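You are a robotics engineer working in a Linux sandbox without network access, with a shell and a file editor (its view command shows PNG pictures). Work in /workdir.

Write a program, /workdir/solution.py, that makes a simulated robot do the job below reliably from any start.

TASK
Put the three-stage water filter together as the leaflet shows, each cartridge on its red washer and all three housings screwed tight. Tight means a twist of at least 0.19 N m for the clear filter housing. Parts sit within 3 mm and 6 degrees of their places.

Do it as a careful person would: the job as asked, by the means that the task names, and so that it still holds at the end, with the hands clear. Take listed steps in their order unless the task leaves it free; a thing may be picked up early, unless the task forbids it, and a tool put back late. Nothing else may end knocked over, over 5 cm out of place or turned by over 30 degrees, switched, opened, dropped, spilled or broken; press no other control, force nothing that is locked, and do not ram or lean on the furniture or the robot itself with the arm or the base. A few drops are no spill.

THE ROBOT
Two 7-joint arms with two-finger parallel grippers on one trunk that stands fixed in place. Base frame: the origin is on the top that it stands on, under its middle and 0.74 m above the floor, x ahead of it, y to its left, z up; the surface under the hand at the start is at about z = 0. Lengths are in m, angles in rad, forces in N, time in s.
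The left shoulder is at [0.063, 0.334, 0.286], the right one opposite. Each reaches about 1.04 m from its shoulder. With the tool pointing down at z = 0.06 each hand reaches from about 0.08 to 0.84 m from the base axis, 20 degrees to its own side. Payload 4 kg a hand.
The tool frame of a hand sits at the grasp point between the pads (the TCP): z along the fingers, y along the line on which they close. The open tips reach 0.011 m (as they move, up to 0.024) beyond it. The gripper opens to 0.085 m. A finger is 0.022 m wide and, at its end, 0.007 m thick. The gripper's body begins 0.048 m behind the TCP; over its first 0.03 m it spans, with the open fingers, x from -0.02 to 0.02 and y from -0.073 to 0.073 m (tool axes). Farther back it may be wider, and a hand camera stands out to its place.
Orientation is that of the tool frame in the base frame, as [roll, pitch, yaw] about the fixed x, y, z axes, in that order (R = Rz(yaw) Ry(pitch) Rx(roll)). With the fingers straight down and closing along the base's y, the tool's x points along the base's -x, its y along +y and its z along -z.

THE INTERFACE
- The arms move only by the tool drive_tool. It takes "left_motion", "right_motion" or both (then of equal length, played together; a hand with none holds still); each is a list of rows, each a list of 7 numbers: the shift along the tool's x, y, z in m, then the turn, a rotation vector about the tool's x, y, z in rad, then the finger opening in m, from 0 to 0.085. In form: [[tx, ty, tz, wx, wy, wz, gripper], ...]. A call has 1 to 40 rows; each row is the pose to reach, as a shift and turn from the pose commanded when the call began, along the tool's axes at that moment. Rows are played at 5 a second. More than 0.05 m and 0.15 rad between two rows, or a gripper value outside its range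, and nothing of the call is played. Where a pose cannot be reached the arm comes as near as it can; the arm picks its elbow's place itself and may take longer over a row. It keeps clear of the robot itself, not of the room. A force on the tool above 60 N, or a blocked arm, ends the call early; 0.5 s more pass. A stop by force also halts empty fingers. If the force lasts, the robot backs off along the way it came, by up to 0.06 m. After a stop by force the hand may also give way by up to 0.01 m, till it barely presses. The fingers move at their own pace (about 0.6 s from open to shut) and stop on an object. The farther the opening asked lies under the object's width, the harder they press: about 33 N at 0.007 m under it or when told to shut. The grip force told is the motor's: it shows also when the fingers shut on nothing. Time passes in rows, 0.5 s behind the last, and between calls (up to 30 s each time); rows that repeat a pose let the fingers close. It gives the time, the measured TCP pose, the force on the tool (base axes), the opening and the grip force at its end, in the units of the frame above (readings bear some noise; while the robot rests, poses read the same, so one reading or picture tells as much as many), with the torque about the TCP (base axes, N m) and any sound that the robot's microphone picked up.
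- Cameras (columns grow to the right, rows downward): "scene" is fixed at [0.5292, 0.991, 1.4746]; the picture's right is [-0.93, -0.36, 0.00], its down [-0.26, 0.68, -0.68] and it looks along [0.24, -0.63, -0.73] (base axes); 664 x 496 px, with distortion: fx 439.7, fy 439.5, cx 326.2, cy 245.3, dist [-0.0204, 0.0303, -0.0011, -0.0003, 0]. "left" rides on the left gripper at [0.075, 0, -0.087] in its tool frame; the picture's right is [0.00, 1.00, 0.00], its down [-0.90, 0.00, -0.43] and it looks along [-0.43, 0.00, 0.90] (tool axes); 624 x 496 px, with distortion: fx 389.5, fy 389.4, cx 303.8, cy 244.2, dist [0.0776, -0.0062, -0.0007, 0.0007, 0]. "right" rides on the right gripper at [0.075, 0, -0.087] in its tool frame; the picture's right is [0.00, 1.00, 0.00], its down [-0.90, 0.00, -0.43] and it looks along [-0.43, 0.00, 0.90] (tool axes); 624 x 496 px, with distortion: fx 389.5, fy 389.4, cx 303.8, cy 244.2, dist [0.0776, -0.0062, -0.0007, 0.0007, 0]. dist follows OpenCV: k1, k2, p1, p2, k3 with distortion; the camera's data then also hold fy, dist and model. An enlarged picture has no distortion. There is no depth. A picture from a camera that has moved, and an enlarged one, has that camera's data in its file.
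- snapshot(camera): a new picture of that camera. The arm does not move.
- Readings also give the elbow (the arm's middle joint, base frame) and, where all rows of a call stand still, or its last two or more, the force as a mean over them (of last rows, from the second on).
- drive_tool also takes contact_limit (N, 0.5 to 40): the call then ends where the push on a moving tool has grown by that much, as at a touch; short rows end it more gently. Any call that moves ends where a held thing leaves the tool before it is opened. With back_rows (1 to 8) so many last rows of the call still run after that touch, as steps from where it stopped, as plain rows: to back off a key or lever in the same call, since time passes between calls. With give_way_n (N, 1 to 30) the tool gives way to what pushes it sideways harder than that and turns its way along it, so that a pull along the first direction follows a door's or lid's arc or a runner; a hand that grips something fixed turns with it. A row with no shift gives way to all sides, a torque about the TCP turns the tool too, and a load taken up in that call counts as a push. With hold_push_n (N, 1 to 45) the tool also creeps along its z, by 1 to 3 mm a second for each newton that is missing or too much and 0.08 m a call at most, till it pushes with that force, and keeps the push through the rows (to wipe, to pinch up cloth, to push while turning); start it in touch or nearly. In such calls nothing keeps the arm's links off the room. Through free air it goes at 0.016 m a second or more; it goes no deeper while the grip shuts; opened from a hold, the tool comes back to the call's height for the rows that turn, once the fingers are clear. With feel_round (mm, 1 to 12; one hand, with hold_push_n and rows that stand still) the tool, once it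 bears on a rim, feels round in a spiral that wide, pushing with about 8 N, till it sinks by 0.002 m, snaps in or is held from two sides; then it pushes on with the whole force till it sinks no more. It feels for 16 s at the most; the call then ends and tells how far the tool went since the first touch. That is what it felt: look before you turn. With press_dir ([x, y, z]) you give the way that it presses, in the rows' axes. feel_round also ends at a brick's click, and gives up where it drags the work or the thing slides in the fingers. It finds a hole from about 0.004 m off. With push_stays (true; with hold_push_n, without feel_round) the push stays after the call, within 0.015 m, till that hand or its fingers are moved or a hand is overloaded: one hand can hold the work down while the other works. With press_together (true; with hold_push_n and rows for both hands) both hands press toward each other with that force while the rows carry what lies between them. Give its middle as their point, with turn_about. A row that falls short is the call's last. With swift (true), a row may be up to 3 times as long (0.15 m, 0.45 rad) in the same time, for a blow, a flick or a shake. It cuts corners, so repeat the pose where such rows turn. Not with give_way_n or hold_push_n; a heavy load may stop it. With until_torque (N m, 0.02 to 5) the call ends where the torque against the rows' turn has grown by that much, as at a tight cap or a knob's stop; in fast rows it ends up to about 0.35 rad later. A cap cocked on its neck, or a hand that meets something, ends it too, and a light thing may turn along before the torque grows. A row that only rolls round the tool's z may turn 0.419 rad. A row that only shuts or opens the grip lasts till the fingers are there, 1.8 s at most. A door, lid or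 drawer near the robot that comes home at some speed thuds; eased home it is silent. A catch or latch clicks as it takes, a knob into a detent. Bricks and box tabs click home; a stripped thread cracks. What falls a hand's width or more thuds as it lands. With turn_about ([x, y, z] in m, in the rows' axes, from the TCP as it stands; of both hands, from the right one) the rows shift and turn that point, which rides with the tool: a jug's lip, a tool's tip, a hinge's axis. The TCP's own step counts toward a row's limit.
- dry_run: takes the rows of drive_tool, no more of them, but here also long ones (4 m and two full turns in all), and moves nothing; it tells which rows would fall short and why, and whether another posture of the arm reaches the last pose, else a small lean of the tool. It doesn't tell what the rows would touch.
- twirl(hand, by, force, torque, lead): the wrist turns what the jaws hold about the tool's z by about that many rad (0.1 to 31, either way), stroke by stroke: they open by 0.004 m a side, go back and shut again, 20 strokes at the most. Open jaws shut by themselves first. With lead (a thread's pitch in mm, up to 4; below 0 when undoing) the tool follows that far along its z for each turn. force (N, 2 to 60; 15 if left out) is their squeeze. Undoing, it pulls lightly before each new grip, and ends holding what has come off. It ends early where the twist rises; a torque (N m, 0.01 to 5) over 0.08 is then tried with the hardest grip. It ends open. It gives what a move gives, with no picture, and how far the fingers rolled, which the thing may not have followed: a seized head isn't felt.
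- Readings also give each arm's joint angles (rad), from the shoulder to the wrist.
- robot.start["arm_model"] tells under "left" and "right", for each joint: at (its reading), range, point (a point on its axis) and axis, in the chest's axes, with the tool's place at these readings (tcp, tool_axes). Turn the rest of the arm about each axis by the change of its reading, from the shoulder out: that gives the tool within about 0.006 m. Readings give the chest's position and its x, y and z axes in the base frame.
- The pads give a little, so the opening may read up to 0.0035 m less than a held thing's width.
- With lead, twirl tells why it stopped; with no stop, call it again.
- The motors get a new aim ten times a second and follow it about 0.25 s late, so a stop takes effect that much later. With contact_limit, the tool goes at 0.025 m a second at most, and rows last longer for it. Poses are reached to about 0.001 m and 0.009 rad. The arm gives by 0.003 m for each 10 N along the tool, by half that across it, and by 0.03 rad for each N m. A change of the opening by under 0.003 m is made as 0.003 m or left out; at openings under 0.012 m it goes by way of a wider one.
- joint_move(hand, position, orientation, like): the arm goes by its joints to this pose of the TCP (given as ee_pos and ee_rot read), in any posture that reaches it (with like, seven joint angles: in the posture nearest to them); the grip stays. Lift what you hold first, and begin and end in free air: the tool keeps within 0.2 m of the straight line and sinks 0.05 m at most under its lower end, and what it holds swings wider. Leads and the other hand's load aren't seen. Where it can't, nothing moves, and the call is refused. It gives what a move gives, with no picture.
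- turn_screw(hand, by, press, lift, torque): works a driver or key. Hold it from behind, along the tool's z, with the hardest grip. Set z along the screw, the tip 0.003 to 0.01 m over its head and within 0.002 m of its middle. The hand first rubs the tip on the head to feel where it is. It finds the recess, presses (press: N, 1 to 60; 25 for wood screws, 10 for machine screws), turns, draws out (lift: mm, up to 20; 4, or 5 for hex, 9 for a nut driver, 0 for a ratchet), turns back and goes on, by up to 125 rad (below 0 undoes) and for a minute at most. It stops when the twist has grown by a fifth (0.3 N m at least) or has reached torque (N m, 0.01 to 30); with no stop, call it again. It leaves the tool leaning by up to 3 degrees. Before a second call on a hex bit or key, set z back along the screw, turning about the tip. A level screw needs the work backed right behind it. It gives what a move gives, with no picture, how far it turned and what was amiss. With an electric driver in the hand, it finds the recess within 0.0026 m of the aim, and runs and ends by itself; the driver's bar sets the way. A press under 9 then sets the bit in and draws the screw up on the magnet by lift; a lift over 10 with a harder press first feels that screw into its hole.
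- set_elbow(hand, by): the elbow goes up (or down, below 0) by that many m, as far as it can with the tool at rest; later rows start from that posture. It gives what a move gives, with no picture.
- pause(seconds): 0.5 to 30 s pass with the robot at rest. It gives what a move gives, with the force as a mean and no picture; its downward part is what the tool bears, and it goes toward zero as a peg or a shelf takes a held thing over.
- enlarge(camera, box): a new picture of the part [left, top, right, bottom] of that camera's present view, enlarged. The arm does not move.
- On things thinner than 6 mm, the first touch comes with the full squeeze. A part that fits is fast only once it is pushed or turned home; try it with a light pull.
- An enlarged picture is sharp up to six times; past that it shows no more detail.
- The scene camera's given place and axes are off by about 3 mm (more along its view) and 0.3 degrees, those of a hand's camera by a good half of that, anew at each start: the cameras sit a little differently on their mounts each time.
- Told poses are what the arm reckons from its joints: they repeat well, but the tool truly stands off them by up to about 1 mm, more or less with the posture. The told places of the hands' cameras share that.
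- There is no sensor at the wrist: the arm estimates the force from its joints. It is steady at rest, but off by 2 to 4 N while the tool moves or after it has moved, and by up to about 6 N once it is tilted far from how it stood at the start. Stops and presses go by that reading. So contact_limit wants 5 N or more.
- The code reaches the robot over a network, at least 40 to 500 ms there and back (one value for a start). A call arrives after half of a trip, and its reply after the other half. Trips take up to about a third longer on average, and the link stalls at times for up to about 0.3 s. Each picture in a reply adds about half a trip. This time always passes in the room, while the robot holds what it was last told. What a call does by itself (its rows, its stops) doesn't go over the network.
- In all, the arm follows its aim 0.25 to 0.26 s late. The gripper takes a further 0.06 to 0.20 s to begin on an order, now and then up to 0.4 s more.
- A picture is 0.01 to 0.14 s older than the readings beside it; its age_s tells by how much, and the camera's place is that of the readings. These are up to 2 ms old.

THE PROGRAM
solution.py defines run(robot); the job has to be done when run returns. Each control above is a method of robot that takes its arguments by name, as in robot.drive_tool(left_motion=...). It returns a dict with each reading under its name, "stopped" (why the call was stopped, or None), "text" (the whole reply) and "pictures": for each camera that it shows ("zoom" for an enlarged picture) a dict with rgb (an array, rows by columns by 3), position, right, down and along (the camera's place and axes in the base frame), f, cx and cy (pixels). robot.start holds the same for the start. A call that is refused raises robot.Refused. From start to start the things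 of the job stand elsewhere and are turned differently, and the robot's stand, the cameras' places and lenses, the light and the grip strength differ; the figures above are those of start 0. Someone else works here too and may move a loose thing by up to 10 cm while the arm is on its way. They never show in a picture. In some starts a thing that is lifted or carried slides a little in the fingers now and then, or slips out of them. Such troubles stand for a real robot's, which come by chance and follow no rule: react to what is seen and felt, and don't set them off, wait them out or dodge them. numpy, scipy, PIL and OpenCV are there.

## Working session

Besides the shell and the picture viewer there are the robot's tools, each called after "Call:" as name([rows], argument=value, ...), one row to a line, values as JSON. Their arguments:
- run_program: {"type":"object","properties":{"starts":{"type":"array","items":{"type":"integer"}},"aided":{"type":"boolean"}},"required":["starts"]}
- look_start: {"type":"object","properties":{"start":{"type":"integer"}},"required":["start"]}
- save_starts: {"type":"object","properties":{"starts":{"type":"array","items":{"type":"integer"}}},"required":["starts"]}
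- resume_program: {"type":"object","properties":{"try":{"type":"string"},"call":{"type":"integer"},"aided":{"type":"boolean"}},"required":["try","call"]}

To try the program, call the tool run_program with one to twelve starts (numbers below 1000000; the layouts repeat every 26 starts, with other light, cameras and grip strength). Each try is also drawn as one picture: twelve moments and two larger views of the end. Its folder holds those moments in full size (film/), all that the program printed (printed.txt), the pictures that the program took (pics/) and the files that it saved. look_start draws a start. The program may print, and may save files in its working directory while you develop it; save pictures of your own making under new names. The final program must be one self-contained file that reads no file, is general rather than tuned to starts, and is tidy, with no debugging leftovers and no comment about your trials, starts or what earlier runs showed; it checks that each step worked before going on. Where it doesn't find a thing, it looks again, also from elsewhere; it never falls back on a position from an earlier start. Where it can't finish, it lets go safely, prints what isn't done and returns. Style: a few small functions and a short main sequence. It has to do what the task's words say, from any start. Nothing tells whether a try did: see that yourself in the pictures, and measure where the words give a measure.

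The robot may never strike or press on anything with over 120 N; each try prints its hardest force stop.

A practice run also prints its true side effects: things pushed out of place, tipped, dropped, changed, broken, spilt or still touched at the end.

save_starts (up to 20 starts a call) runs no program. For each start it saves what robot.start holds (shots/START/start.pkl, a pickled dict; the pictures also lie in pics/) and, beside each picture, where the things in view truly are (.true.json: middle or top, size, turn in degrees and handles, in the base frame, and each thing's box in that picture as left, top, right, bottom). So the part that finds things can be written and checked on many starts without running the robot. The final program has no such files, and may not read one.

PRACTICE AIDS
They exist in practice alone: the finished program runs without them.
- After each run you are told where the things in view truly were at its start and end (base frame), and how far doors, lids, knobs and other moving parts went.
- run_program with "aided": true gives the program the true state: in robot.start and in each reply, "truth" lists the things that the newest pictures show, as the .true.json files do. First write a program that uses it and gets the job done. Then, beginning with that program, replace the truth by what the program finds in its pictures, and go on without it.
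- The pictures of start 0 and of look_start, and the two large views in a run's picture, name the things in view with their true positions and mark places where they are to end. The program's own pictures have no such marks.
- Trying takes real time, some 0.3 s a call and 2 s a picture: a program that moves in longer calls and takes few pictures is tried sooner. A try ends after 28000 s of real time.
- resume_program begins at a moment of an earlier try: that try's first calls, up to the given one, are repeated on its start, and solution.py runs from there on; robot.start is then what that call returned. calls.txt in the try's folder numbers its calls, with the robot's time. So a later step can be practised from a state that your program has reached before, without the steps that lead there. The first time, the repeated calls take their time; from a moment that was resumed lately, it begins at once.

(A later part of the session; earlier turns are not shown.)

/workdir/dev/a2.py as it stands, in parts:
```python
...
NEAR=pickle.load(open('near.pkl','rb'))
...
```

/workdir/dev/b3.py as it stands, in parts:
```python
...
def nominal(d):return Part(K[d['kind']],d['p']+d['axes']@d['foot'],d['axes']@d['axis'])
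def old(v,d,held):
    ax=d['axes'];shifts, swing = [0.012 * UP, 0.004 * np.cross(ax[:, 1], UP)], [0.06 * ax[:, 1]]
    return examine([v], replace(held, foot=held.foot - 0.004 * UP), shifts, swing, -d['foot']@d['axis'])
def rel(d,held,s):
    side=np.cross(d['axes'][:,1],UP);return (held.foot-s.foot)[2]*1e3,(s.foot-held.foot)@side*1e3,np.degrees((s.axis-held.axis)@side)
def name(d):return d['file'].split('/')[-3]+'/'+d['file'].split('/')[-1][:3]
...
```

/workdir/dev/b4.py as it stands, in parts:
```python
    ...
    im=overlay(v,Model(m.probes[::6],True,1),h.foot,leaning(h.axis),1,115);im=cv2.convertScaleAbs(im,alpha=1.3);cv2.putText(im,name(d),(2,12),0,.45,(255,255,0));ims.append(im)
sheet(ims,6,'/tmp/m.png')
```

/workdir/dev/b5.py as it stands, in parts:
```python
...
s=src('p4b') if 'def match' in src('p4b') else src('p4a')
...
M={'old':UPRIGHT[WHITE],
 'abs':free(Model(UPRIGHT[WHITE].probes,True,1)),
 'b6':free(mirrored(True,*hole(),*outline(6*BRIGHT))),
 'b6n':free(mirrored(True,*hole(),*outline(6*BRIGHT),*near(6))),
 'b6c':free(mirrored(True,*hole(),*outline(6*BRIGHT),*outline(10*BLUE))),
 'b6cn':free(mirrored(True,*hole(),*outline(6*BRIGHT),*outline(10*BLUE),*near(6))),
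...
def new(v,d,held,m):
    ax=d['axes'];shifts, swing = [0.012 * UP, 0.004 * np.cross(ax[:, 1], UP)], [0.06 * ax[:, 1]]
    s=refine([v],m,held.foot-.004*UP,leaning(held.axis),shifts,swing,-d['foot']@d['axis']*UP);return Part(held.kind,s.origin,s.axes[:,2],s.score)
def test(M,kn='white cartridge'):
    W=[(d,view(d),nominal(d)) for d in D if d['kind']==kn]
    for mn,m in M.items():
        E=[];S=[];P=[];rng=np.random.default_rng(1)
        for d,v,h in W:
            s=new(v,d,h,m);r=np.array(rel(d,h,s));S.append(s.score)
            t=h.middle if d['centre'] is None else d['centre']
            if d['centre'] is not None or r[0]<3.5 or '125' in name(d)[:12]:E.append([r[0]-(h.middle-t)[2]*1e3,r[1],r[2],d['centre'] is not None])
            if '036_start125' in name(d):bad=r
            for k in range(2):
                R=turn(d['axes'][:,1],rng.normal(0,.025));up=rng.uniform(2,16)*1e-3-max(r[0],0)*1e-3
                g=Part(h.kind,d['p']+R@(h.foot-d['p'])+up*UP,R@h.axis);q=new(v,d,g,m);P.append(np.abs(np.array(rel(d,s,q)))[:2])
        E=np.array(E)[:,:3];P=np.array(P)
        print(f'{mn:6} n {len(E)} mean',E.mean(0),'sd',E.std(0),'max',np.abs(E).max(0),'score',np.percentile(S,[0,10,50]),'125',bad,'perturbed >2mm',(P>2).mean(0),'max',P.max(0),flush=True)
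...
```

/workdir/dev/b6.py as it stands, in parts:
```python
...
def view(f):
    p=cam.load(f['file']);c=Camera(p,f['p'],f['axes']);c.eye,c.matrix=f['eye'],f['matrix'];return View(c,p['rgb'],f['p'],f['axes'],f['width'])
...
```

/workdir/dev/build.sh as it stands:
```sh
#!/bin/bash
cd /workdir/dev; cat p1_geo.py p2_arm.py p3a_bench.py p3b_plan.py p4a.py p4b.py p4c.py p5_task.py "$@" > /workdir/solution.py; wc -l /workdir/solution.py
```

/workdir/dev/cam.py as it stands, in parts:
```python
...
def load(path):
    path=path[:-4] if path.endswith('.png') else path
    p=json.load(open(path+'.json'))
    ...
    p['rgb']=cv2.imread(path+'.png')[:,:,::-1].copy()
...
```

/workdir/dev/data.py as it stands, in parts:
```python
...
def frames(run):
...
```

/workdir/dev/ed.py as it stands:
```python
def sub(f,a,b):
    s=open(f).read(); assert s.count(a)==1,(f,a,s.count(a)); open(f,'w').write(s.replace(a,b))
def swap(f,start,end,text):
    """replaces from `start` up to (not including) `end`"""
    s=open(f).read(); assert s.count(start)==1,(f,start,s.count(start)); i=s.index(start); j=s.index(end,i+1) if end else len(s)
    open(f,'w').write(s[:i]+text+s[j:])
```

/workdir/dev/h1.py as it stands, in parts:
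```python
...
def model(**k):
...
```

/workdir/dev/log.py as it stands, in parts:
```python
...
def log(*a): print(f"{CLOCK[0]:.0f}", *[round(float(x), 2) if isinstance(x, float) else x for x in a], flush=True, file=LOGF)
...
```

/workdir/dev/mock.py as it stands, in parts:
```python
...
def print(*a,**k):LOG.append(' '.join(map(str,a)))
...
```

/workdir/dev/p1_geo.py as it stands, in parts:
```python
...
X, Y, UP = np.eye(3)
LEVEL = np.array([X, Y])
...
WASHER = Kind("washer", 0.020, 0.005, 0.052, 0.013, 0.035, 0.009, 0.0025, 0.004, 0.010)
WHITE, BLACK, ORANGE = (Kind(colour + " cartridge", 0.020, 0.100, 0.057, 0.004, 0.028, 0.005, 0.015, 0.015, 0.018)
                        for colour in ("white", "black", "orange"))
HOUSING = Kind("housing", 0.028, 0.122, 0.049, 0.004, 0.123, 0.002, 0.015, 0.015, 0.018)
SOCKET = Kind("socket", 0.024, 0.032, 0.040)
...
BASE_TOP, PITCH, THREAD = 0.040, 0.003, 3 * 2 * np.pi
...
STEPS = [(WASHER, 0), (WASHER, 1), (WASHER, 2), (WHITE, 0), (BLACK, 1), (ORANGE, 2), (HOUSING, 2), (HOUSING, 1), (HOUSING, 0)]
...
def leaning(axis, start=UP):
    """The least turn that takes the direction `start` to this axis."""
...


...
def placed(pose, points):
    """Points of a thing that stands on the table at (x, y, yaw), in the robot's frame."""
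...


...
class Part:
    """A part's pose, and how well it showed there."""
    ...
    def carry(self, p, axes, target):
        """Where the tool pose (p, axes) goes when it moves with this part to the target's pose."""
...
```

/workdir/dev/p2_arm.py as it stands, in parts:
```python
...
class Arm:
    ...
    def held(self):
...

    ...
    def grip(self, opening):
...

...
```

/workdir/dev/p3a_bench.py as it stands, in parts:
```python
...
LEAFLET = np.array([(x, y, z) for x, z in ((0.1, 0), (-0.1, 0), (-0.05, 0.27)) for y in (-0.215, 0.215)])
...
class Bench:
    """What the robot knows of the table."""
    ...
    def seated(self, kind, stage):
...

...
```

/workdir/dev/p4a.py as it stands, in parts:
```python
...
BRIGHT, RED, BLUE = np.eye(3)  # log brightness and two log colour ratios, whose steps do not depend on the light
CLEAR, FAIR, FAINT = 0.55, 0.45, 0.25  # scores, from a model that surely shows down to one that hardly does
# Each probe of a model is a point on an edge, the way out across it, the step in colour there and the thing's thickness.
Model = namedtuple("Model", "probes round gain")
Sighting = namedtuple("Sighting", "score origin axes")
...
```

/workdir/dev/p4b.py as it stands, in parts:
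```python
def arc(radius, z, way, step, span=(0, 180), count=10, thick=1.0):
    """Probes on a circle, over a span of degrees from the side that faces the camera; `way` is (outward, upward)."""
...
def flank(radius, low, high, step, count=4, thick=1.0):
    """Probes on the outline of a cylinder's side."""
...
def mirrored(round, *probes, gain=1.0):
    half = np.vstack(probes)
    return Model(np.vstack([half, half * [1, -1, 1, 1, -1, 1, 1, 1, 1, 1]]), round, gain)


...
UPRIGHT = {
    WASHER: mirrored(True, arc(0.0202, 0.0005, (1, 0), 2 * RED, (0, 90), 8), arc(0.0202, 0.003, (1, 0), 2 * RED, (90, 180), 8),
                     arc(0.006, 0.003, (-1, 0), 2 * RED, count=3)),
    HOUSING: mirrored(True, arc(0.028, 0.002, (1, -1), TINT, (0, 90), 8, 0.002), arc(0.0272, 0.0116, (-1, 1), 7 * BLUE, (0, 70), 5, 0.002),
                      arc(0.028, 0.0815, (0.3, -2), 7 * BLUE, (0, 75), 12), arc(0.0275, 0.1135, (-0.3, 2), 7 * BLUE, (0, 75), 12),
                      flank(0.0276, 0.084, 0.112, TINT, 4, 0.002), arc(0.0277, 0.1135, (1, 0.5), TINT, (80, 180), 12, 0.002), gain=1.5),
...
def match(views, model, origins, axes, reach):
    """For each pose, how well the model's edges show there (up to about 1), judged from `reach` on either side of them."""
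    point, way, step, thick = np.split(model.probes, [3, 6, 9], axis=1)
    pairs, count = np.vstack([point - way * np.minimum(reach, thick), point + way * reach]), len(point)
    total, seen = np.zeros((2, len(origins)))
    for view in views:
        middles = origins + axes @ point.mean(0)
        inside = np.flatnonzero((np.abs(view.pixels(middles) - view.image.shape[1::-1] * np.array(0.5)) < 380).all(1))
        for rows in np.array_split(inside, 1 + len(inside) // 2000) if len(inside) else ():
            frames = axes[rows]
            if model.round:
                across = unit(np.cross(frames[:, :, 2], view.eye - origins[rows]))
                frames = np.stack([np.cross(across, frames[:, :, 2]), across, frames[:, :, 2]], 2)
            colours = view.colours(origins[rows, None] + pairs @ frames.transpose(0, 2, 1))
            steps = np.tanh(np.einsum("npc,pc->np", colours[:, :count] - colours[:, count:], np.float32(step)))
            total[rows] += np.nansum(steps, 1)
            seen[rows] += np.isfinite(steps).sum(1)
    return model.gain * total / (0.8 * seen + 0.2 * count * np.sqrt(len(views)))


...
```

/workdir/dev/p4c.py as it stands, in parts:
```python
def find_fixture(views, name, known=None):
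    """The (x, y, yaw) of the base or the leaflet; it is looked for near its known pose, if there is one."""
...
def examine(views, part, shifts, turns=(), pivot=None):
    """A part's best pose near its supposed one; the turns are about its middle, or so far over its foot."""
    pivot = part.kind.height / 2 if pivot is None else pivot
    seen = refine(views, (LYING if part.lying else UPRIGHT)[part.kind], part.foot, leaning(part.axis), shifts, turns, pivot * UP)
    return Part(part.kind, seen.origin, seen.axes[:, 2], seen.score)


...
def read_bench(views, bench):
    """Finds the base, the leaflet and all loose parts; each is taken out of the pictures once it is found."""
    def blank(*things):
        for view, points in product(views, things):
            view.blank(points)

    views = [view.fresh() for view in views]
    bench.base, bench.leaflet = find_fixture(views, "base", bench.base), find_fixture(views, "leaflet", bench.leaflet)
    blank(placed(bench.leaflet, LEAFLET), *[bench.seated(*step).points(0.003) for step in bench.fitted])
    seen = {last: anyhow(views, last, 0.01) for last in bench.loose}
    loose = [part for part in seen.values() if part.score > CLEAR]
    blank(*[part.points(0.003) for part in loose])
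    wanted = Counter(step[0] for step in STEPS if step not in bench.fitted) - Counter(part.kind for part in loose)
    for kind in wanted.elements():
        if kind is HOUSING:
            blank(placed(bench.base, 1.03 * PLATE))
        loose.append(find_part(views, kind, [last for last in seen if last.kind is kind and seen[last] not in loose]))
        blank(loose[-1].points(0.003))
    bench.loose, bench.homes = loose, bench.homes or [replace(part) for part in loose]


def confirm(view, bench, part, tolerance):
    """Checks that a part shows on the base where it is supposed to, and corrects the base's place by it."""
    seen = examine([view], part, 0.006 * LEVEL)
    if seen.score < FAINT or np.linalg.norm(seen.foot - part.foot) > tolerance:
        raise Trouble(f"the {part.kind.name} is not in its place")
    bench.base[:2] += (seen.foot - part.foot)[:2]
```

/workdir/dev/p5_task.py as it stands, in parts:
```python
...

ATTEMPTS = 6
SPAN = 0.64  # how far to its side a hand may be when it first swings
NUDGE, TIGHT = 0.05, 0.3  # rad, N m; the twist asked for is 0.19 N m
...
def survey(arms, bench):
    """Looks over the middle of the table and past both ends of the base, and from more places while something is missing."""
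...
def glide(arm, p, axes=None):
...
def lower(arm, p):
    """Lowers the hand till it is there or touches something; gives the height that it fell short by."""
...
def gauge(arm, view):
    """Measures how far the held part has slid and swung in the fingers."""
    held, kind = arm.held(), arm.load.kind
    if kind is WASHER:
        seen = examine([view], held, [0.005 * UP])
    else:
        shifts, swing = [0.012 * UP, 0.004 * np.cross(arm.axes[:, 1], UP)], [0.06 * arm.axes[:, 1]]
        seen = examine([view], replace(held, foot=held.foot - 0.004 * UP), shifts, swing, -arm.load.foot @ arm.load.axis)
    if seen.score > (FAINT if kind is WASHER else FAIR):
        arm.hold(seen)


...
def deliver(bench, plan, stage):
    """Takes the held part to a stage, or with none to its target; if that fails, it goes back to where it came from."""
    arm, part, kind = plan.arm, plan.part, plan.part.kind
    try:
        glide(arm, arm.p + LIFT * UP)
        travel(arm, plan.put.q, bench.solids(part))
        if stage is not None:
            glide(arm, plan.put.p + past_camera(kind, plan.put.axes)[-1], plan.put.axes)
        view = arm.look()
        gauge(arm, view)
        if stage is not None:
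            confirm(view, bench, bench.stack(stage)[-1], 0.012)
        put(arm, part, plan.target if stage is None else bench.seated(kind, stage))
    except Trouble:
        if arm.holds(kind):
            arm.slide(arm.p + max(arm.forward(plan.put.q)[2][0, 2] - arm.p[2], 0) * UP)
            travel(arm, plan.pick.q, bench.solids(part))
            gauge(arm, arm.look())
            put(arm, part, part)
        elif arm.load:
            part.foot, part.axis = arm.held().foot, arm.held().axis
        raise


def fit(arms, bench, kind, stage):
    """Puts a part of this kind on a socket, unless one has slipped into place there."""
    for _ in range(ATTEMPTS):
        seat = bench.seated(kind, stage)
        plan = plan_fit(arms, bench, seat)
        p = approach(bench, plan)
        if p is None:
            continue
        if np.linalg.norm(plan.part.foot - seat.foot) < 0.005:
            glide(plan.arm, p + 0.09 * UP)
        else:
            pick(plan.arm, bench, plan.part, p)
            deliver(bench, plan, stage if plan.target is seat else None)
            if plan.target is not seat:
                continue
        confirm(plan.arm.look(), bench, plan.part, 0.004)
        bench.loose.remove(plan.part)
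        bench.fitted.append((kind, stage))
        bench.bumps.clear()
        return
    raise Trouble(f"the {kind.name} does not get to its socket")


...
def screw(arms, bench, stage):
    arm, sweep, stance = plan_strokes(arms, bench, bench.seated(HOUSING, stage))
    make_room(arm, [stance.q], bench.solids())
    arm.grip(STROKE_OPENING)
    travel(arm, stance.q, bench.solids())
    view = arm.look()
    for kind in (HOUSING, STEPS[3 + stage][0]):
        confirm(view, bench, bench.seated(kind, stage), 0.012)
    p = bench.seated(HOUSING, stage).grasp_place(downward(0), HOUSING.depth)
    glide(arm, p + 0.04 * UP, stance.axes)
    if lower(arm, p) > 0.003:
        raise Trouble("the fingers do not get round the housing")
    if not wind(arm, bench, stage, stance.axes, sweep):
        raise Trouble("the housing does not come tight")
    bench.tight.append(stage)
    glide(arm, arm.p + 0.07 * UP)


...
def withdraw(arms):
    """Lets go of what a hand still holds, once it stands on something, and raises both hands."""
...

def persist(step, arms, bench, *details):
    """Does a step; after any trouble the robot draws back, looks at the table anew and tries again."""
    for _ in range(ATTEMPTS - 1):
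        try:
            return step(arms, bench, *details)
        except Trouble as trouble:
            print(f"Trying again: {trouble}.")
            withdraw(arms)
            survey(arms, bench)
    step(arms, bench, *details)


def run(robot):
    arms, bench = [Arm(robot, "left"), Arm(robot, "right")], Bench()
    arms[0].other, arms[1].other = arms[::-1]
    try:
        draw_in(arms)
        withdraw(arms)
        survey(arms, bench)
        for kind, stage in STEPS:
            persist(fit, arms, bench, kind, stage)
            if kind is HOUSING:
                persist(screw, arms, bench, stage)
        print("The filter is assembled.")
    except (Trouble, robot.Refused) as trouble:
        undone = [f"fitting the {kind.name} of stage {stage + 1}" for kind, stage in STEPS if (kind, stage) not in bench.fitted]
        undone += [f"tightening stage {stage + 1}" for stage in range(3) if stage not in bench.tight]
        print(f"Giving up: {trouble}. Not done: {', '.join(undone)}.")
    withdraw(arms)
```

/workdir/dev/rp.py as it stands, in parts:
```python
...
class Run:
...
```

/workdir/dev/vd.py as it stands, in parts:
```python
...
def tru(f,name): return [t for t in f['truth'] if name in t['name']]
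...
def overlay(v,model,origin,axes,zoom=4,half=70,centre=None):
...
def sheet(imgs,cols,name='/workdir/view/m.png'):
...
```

```bash
cd /workdir/dev; cat > b7.py <<'EOF'
from b5 import *
m=M['b6cn'];ims=[]
for d in D:
    if d['kind']!='white cartridge':continue
    v,h=view(d),nominal(d);s=new(v,d,h,m);r=rel(d,h,s);tilt=np.degrees(np.arcsin(-d['axis'][0]))
    if abs(r[1])>1.6 or tilt<-15 or abs(r[0])>2:
        t=None if d['centre'] is None else ((h.middle-d['centre'])[2]*1e3,(d['centre']-h.middle)@np.cross(d['axes'][:,1],UP)*1e3,d['tilt'])
        print(name(d),round(tilt),round(s.score,2),np.round(r,1),t and np.round(t,1))
        im=overlay(v,m,s.foot,leaning(s.axis),1,165);cv2.putText(im,name(d),(2,12),0,.45,(255,255,0));ims.append(im)
for d in D:
    if name(d) in('036_start129/329','036_start122/310'):
        v,h=view(d),nominal(d);s=old(v,d,h)
        for p in(h,s):
            im=overlay(v,UPRIGHT[HOUSING],p.foot,leaning(p.axis),1,165);cv2.putText(im,name(d),(2,12),0,.45,(255,255,0));ims.append(im)
sheet(ims[-16:],4,'/tmp/m.png')
EOF
python3 b7.py
```

```text
023_start22/131 0 0.63 [-1.   2.7 -1.6] [-1.2  0.5  0. ]
027_start9/136 0 0.63 [ 5.1 -0.3  0.1] [5.5 0.5 0. ]
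029_start31/152 10 0.62 [-0.6 -1.6  0.5] [-0.2 -0.   1. ]
035_start111/137 -20 0.65 [-1.8 -0.8 -0.3] [-1.  -1.4  0. ]
028_start105/133 0 0.66 [-0.3  1.7 -1.5] None
030_start107/132 0 0.59 [-0.3  1.7 -1.1] None
030_start108/138 0 0.65 [ 4.4  0.6 -0.5] None
030_start111/140 -20 0.65 [-0.9 -0.2 -0.3] None
036_start118/139 0 0.62 [16.1 -2.4  0.8] None
036_start119/138 -10 0.7 [-2.  -0.5  0. ] None
036_start123/137 -20 0.64 [-2.1  0.1 -0.6] None
036_start125/137 -20 0.62 [-1.2  0.1  0.1] None
```

View /tmp/m.png

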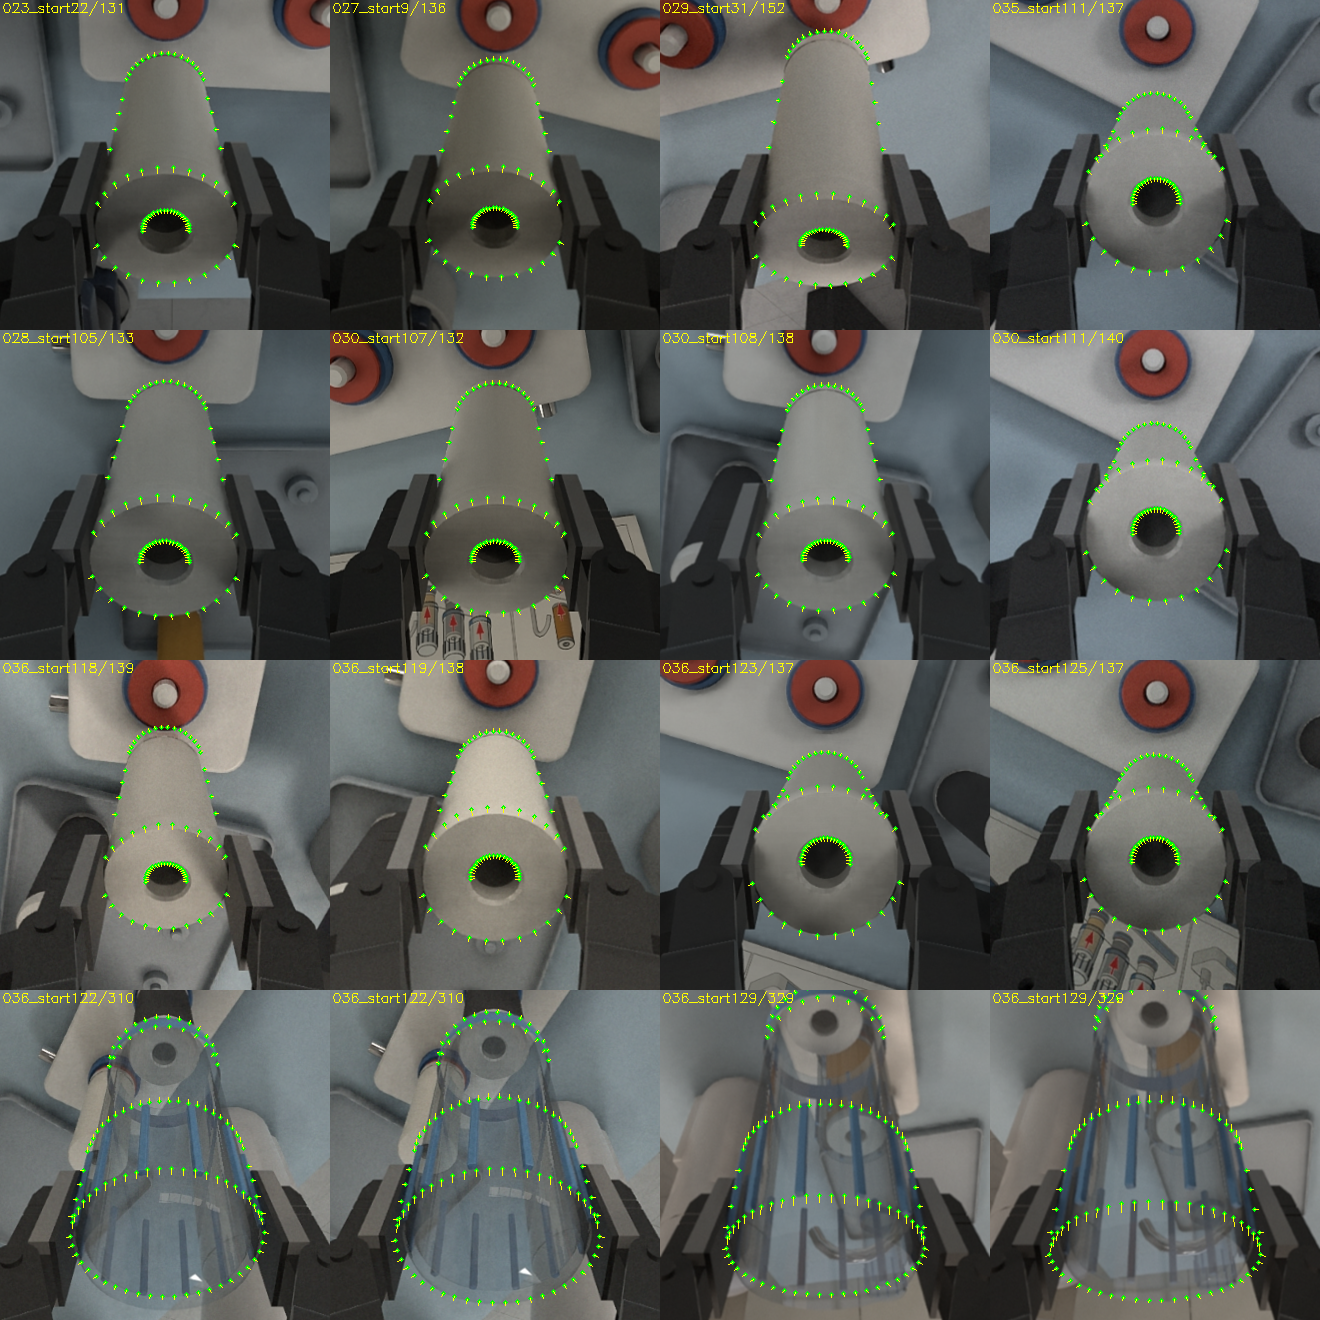

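```bash
cd /workdir/dev; grep -n "^def \|^class \|^[A-Z_, ]* = " p4a.py p4b.py p4c.py | cut -c1-110; cat mock.py | head -150; cat drop.py seed3.py inject.py
```

```text
p4a.py:5:BRIGHT, RED, BLUE = np.eye(3)  # log brightness and two log colour ratios, whose steps do not depend 
p4a.py:6:CLEAR, FAIR, FAINT = 0.55, 0.45, 0.25  # scores, from a model that surely shows down to one that hard
p4a.py:12:class Camera:
p4a.py:28:class View:
p4b.py:3:def arc(radius, z, way, step, span=(0, 180), count=10, thick=1.0):
p4b.py:10:def line(a, b, way, step, count=4, thick=1.0):
p4b.py:14:def flank(radius, low, high, step, count=4, thick=1.0):
p4b.py:19:def mirrored(round, *probes, gain=1.0):
p4b.py:24:def cartridge_model(side, lying):
p4b.py:37:TINT, PAPER = 7 * BLUE - 2 * BRIGHT, 3 * BRIGHT - 8 * BLUE
p4b.py:38:SIDES = {WHITE: 0 * BLUE, BLACK: -4 * BRIGHT, ORANGE: -2 * BLUE - 2 * BRIGHT}
p4b.py:39:UPRIGHT = {
p4b.py:48:LYING = {
p4b.py:55:FIXTURES = {
p4b.py:60:FINGERS = mirrored(False, line([0.011, 0.0435, 0.0087], [0.011, 0.0485, 0.0087], X + UP / 2, -2 * BR
p4b.py:65:def match(views, model, origins, axes, reach):
p4b.py:85:def refine(views, model, origin, axes, shifts, turns=(), pivot=0 * UP):
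p4b.py:105:def search(views, model, places, attitudes, spacing, count):
p4b.py:116:def grid(spacing, z, centre=(0.45, 0), reach=(0.45, 0.9)):
p4c.py:3:def find_fixture(views, name, known=None):
p4c.py:13:def examine(views, part, shifts, turns=(), pivot=None):
p4c.py:20:def at_rest(views, kind, place, shift):
p4c.py:24:def anyhow(views, part, shift):
p4c.py:33:def colour_fits(views, part):
p4c.py:45:def fallen_guesses(views, last):
p4c.py:60:def find_part(views, kind, known):
p4c.py:73:def read_bench(views, bench):
p4c.py:94:def confirm(view, bench, part, tolerance):
import pickle,sys,time,traceback
import numpy as np
exec(''.join(open('/workdir/dev/'+f+'.py').read() for f in('p1_geo','p2_arm','p3a_bench','p3b_plan','p4a','p4b','p4c','p5_task')))
np.set_printoptions(precision=3,suppress=True,linewidth=200)
L=pickle.load(open('/workdir/dev/layouts.pkl','rb'))
def world(s,jit=None):
    T=L[s%26];g=lambda k:[t for t in T if k in t['name']]
    pose=lambda t,d=0:np.array([*t['centre'][:2],np.radians(t['yaw']+d)])+(0 if jit is None else jit.uniform(-1,1,3)*[.015,.008,.08])
    w=pose(g('white sed')[0]);loose=[]
    for x,c in((0,WHITE),(0.07,BLACK),(-0.07,ORANGE)):
        loose+=[Part(c,placed(w,np.array([x,0,0.004]))),Part(WASHER,placed(w,np.array([x,-0.093,0.013])))]
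    h=pose(g('housing tray')[0])
    for x,y in((-0.062,-0.045),(0.062,-0.045),(0,0.045)):loose.append(Part(HOUSING,placed(h,np.array([x,y,0.004]))))
    return Bench(pose(g('base')[0]),pose(g('leaflet')[0],-90),loose,[replace(p) for p in loose])
class Mock:
    class Refused(Exception):pass
    def __init__(s,n):
        s.start=pickle.load(open(f'/workdir/shots/{n%26}/start.pkl','rb'));s.bench=world(n,np.random.default_rng(n) if n>=26 else None)
        s.k={k:Arm(s,k) for k in('left','right')};s.t=0;s.calls=0;s.turned=0;s.warn=[];s.w={k:0.085 for k in s.k}
        for a in s.k.values():a.q=a.follow(a.q,a.p,a.axes)
    def reply(s,stopped=None):
        r={'stopped':stopped,'time':s.t};s.calls+=1;s.t+=0.7
        for k,a in s.k.items():
            _,_,p,ax=(v[0] for v in a.forward(a.q))
            r.update({k+'_ee_pos':p,k+'_ee_rot':Rotation.from_matrix(ax).as_euler('xyz'),k+'_joint angles':a.q,k+'_width':s.w[k],k+'_wrist_torque':[0,0,0.7 if s.turned>18.7 and s.w[k]<.06 else .1],k+'_force':[0,0,0]})
        return r
    def pause(s,seconds):s.t+=seconds;return s.reply()
    def joint_move(s,hand,position,orientation,like):
        a=s.k[hand];s.t+=np.abs(a.q-like).max()/0.45;a.q=np.array(like);s.turned=0;return s.reply()
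    def drive_tool(s,left_motion=None,right_motion=None,**kw):
        k='left' if left_motion else 'right';rows=np.array(left_motion or right_motion);a=s.k[k]
        assert 1<=len(rows)<=40
        d=np.diff(np.vstack([np.zeros(7),rows]),axis=0)
        assert np.linalg.norm(d[:,:3],axis=1).max()<=.05 and (np.linalg.norm(d[:,3:6],axis=1).max()<=.15 or np.abs(d[:,3:5]).max()<1e-9) and 0<=rows[-1,6]<=.085,rows
        _,_,p,ax=(v[0] for v in a.forward(a.q))
        for r in rows:
            a.q=a.follow(a.q,p+ax@r[:3],ax@Rotation.from_rotvec(r[3:6]).as_matrix());s.t+=0.2
            if a.slack(a.q)<-0.0:s.warn.append(f'limit {k} {a.q.round(2)} '+' '.join(f.name for f in traceback.extract_stack()[-6:-2]))
        o=rows[-1,6];s.w[k]=o+0.012 if min(abs(o-0.028),abs(o-0.044))<1e-6 else o
        if abs(o-.044)<1e-6:s.turned+=np.linalg.norm(rows[-1,3:6])
        return s.reply()
class Cam:
    def calibrate(s,v):pass
class V:pass
def _look(s):s.camera=Cam();v=V();v.bench=s.robot.bench;v.p=s.p;return v
Arm.look=_look
def find_fixture(v,name,known=None):return v[0].bench.base
def read_bench(v,b):
    LOG.append(len(v))
    if not b.homes:
        w=v[0].bench;b.base,b.leaflet,b.loose,b.homes=w.base,w.leaflet,w.loose,w.homes
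def anyhow(v,part,shift):return replace(part,score=1)
def examine(v,part,*a):return replace(part,score=1)
LOG=[]
_print=print
def print(*a,**k):LOG.append(' '.join(map(str,a)))
if __name__=='__main__':
  for n in map(int,sys.argv[1:]):
    m=Mock(n);t=time.time();LOG.clear()
    try:run(m);res=LOG
    except Exception as e:res='FAIL '+traceback.format_exc()[-500:]
    _print(n,res,f'sim {m.t:.0f}s calls {m.calls} cpu {time.time()-t:.0f}s',m.warn[:1],flush=True)


# ======== dev shim: lets parts fall on purpose, to practise on toppled ones
RNG, DROPS = [None], []
_deliver2 = deliver
def deliver(bench, plan, stage):
    arm = plan.arm
    if RNG[0] is None:
        RNG[0] = np.random.default_rng(int(abs(arm.robot.start["left_ee_pos"][0]) * 1e5) + SEED)
        DROPS.extend(RNG[0].choice(g) for g in GROUPS)
    if len(bench.fitted) in DROPS:
        DROPS.remove(len(bench.fitted))
        h = RNG[0].uniform(.06, .12); w = np.append(RNG[0].normal(0, .1, 2), 0)
        arm.slide(arm.p + h * UP, Rotation.from_rotvec(w).as_matrix() @ arm.axes)
        log("  DROP", round(h, 3), np.degrees(w))
        held = arm.held(); o = arm.opening; arm.grip(o + .024); arm.grip(o)
        plan.part.foot, plan.part.axis = held.foot, held.axis
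        raise Trouble("dropped on purpose")
    _deliver2(bench, plan, stage)

SEED, GROUPS = 2, ([3, 4, 5], [6, 7], [8])


# ======== dev shim: aims off on purpose
RNG = [None]
_put2 = put
def put(arm, part, target):
    if RNG[0] is None: RNG[0] = np.random.default_rng(int(abs(arm.robot.start["left_ee_pos"][0]) * 1e5))
    if target is not part and TAG[-1][-1] is not None and not getattr(part, "aimed", 0):
        part.aimed = 1
        a, r = RNG[0].uniform(0, 2 * np.pi), RNG[0].uniform(.002, .0045)
        off = r * np.array([np.cos(a), np.sin(a), 0]); log("  OFFSET", off * 1e3, round(r * 1e3, 1))
        _put2(arm, part, replace(target, foot=target.foot + off)); part.foot = target.foot
    else: _put2(arm, part, target)
```

```bash
cd /workdir/dev; cat > b8.py <<'EOF'
# scores of the stacks' top parts in re-surveys
from rp import *
import collections,os
S=collections.defaultdict(list)
def note(tag,views,b):
    for st in range(3):
        stack=b.stack(st);top=stack[-1];nxt=[k for k,s in STEPS if s==st][len(stack)-1:]
        if top.kind is not SOCKET:
            if top.kind is HOUSING:b.turned[st]=THREAD;top=b.stack(st)[-1]
            S['T '+top.kind.name].append((examine(views,top,.004*LEVEL).score,tag,len(views)))
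        if nxt:S['F '+nxt[0].name].append((examine(views,b.seated(nxt[0],st),.004*LEVEL).score,tag,len(views)))
for r in sorted(x.split('/')[-2] for x in glob.glob('/workdir/runs/*/states.pkl')):
    F=data.frames(r);ST=pickle.load(open(f'/workdir/runs/{r}/states.pkl','rb'));R=Run(r);last=None
    for end,n,state in ST:
        s=pickle.loads(state)
        if not s['fitted'] or end-n==last:continue
        last=end-n;views=[R.view(f['file']) for f in F[end-n:end]]
        note(f'{r}/{end}',views,Bench(find_fixture(views,'base',s['base']),fitted=STEPS[:s['fitted']]))
R=Run('036_start125');views=[R.view(n) for n in(400,402,404,407,411,413,415,417,420,423,425,427,430,432,434,436)]
b=Bench(find_fixture(views,'base',np.array([.23,.217,-1.78])),fitted=[s for s in STEPS[:8] if s[0] is not WHITE]);note('125',views,b)
for k,v in sorted(S.items()):
    s=np.array([x[0] for x in v]);T=k[0]=='T';v=sorted(v)
    print(f'{k:24}',len(s),np.percentile(s,[0,10,50] if T else[50,90,100]).round(2),[(round(float(a),2),b,c) for a,b,c in (v[:3] if T else v[-3:])])
EOF
time python3 b8.py
```

```text
F black cartridge        29 [0.06 0.17 0.19] [(0.17, '029_start38/63', 8), (0.18, '029_start38/74', 8), (0.19, '029_start38/30', 8)]
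F housing                113 [0.27 0.33 0.37] [(0.36, '024_start24/42', 12), (0.36, '027_start13/94', 12), (0.37, '027_start13/58', 12)]
F orange cartridge       35 [0.11 0.16 0.18] [(0.17, '029_start38/63', 8), (0.18, '029_start38/74', 8), (0.18, '029_start38/41', 8)]
F washer                 6 [-0.02  0.01  0.02] [(-0.01, '026_start1/44', 12), (-0.0, '026_start1/30', 12), (0.02, '026_start5/38', 16)]
F white cartridge        24 [0.27 0.32 0.33] [(0.32, '029_start38/52', 8), (0.33, '029_start38/63', 8), (0.33, '029_start38/41', 8)]
T black cartridge        30 [0.8  0.84 0.91] [(0.8, '027_start7/76', 16), (0.81, '029_start18/73', 16), (0.82, '027_start21/78', 16)]
T housing                57 [0.57 0.68 0.85] [(0.57, '027_start7/130', 16), (0.64, '026_start12/57', 8), (0.65, '027_start9/106', 12)]
T orange cartridge       20 [0.92 0.92 0.96] [(0.92, '029_start31/97', 16), (0.92, '027_start7/76', 16), (0.92, '029_start31/79', 16)]
T washer                 88 [0.47 0.54 0.62] [(0.47, '026_start5/69', 16), (0.52, '027_start9/47', 12), (0.52, '027_start18/103', 16)]
T white cartridge        63 [0.62 0.68 0.78] [(0.62, '029_start18/73', 16), (0.64, '029_start18/101', 16), (0.65, '027_start21/78', 16)]
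real	3m25.277s
user	3m23.612s
sys	0m1.467s
```

```bash
cd /workdir/dev; python3 - <<'EOF'
from ed import *
sub('p4a.py','Model = namedtuple("Model", "probes round gain")','Model = namedtuple("Model", "probes round gain signed")')
sub('p4b.py','''def mirrored(round, *probes, gain=1.0):''','''def mirrored(round, *probes, gain=1.0, signed=True):''')
sub('p4b.py','''round, gain)''','''round, gain, signed)''')
sub('p4b.py','''LYING = {
''','''# In the hand the white cartridge is shaded and in front of the white base, so its edges count whichever way they step.
HELD = {**UPRIGHT, WHITE: mirrored(
    True, arc(0.00645, 0.0984, (-1, 0), 3 * BRIGHT, (0, 100), 12), arc(0.0199, 0.0984, (-1, 1), 6 * BRIGHT, (0, 70), 6),
    *[np.vstack([arc(0.0199, 0.0984, (1, 0.5), step, (100, 180), 6), flank(0.0194, 0.01, 0.07, step), arc(0.02, 0, (1, -1), step, (0, 75), 8)])
      for step in (6 * BRIGHT, 10 * BLUE)], signed=False)}
LYING = {
''')
sub('p4b.py','np.nansum(steps, 1)','np.nansum(steps if model.signed else np.abs(steps), 1)')
sub('p4c.py','def examine(views, part, shifts, turns=(), pivot=None):','def examine(views, part, shifts, turns=(), pivot=None, upright=UPRIGHT):')
sub('p4c.py','(LYING if part.lying else UPRIGHT)[part.kind]','(LYING if part.lying else upright)[part.kind]')
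sub('p4c.py','''def at_rest(views''','''def shows(part):
    """Whether a part was seen well enough to go by; little else is as red as a washer."""
    return part.score > (FAINT if part.kind is WASHER else FAIR)


def at_rest(views''')
sub('p4c.py','''def read_bench(views, bench):''','''def review(views, bench):
    """Counts the fitted parts that no longer show on their sockets as loose again."""
    for stage in range(3):
        for part in bench.stack(stage)[:0:-1]:
            if bench.turned[stage] or shows(examine(views, part, 0.004 * LEVEL)):
                break
            bench.fitted.remove((part.kind, stage))
            bench.loose.append(part)


def read_bench(views, bench):''')
sub('p4c.py','''    blank(placed(bench.leaflet, LEAFLET), *[''','''    review(views, bench)
    blank(placed(bench.leaflet, LEAFLET), *[''')
sub('p4c.py','def confirm(view, bench, part, tolerance):','def confirm(view, bench, part, tolerance, least_score):')
sub('p4c.py','if seen.score < FAINT or np.linalg.norm','if seen.score < least_score or np.linalg.norm')
sub('p5_task.py','''-arm.load.foot @ arm.load.axis)
    if seen.score > (FAINT if kind is WASHER else FAIR):''','''-arm.load.foot @ arm.load.axis, HELD)
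    if shows(seen):''')
sub('p5_task.py','bench.stack(stage)[-1], 0.012)','bench.stack(stage)[-1], 0.012, FAINT)')
sub('p5_task.py','plan.part, 0.004)','plan.part, 0.004, FAINT if kind is HOUSING else FAIR)')
sub('p5_task.py','bench.seated(kind, stage), 0.012)','bench.seated(kind, stage), 0.012, FAIR)')
sub('p5_task.py','ATTEMPTS = 6\n','ATTEMPTS, RECOVERIES = 6, 12\n')
swap('p5_task.py','def persist(','def run(','''def assemble(arms, bench):
    """Does what is still to do, in the leaflet's order."""
    for kind, stage in STEPS:
        if (kind, stage) not in bench.fitted:
            fit(arms, bench, kind, stage)
        if kind is HOUSING and stage not in bench.tight:
            screw(arms, bench, stage)


def persist(arms, bench):
    """Assembles the filter; after any trouble the robot draws back, looks at the table anew and goes on from what it finds."""
    for _ in range(RECOVERIES):
        try:
            return assemble(arms, bench)
        except Trouble as trouble:
            print(f"Trying again: {trouble}.")
            withdraw(arms)
            survey(arms, bench)
    assemble(arms, bench)


''')
sub('p5_task.py','''        for kind, stage in STEPS:
            persist(fit, arms, bench, kind, stage)
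            if kind is HOUSING:
                persist(screw, arms, bench, stage)
''','''        persist(arms, bench)
''')
EOF
cat > b9.py <<'EOF'
from a2 import *
ims=[]
for i,f in enumerate(NEAR):
    if f['tag'][0]=='peek' and f['tag'][1]=='white cartridge' and f['tag'][2] is None:
        T=tru(f,'white')
        if not T or T[0]['tilt']>20:print('skip',f['run'],T and T[0]['tilt']);continue
        t=T[0];v=view(f);h=Part(WHITE,np.array(t['centre'])-.05*UP);ax=f['axes']
        for name,ms in(('old',UPRIGHT),('new',HELD)):
            s=examine([v],replace(h,foot=h.foot-.004*UP),[.012*UP,.004*np.cross(ax[:,1],UP)],[.06*ax[:,1]],(f['p']-h.foot)[2],ms)
            print(f['run'],f['file'][-14:],name,'tool z',ax[:,2].round(2),'true tilt',t['tilt'],round(s.score,2),((s.middle-h.middle)*1e3).round(1),np.degrees(s.axis[:2]).round(1))
        ims.append(overlay(v,HELD[WHITE],s.foot,leaning(s.axis),1,220,f['p']))
sheet(ims,3,'/tmp/m.png')
EOF
python3 b9.py
```

```text
skip 027_start18 78
027_start18 s/270_left.png old tool z [ 0.71 -0.71 -0.  ] true tilt 0 0.65 [-0.4  0.4  1.7] [-0.3  0.3]
027_start18 s/270_left.png new tool z [ 0.71 -0.71 -0.  ] true tilt 0 0.7 [ 0.3 -0.3  1.3] [ 0.1 -0.1]
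skip 027_start2 100
skip 027_start2 101
skip 027_start2 101
027_start2 s/358_left.png old tool z [ 0.5   0.87 -0.  ] true tilt 0 0.56 [-0.3 -0.5  2. ] [-0.2 -0.3]
027_start2 s/358_left.png new tool z [ 0.5   0.87 -0.  ] true tilt 0 0.54 [0.3 0.6 1.7] [-0.6 -1.1]
skip 027_start2 101
skip 027_start2 102
029_start2 s/193_left.png old tool z [ 0.22 -0.84 -0.5 ] true tilt 0 0.46 [ 0.2 -0.6  2.9] [-0.1  0.3]
029_start2 s/193_left.png new tool z [ 0.22 -0.84 -0.5 ] true tilt 0 0.59 [ 0.3 -1.3  3. ] [-0.1  0.5]
skip 029_start38 90
skip 029_start38 90
skip 029_start38 90
skip 029_start38 90
skip 029_start38 90
```

View /tmp/m.png

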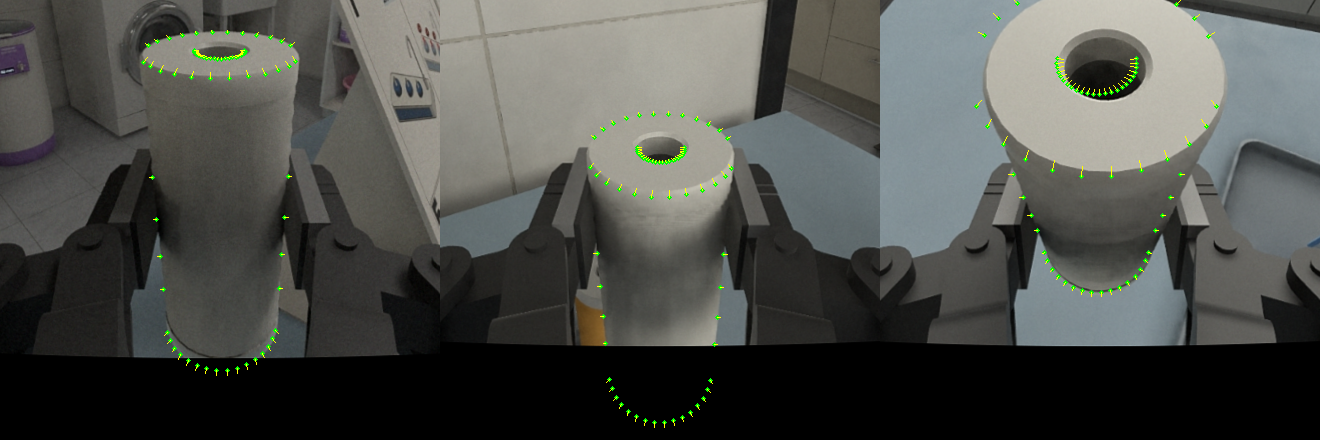

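```bash
cd /workdir/dev; cat > misput.py <<'EOF'


# ======== dev shim: sets one cartridge beside its spigot, to practise the recovery
MIS = {}
_put3, _confirm3 = put, confirm
def put(arm, part, target):
    if not MIS:
        rng = np.random.default_rng(int(abs(arm.robot.start["left_ee_pos"][0]) * 1e5) + 1)
        MIS.update(kind=[WHITE, WHITE, BLACK, ORANGE][rng.integers(4)], a=rng.uniform(-1, 1), blind=rng.random() < .6, done=False, skip=False)
        log("MIS", MIS["kind"].name, MIS["a"], MIS["blind"])
    if part.kind is not MIS["kind"] or MIS["done"] or target.foot[2] < .04:
        return _put3(arm, part, target)
    MIS.update(done=True, skip=MIS["blind"])
    p, axes = arm.held().carry(arm.p, arm.axes, target)
    p = p + .008 * np.array([np.cos(MIS["a"]), np.sin(MIS["a"]), 0])
    glide(arm, p + .028 * UP, axes); lower(arm, p); arm.grip(.07); log("  MISPUT")
    arm.load, part.foot, part.axis = None, target.foot, target.axis
    glide(arm, arm.p + 0.09 * UP)
def confirm(*a):
    if MIS.get("skip"): MIS["skip"] = False
    else: _confirm3(*a)
EOF
./build.sh log.py misput.py; timeout 500 python3 mock.py 21 2
```

```text
1282 /workdir/solution.py
21 [12, 'The filter is assembled.'] sim 536s calls 349 cpu 22s []
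2 [12, 'The filter is assembled.'] sim 551s calls 361 cpu 28s ['limit left [ 1.32  0.97 -0.14  0.23  0.13  1.94 -1.59] <module> run withdraw slide']
```

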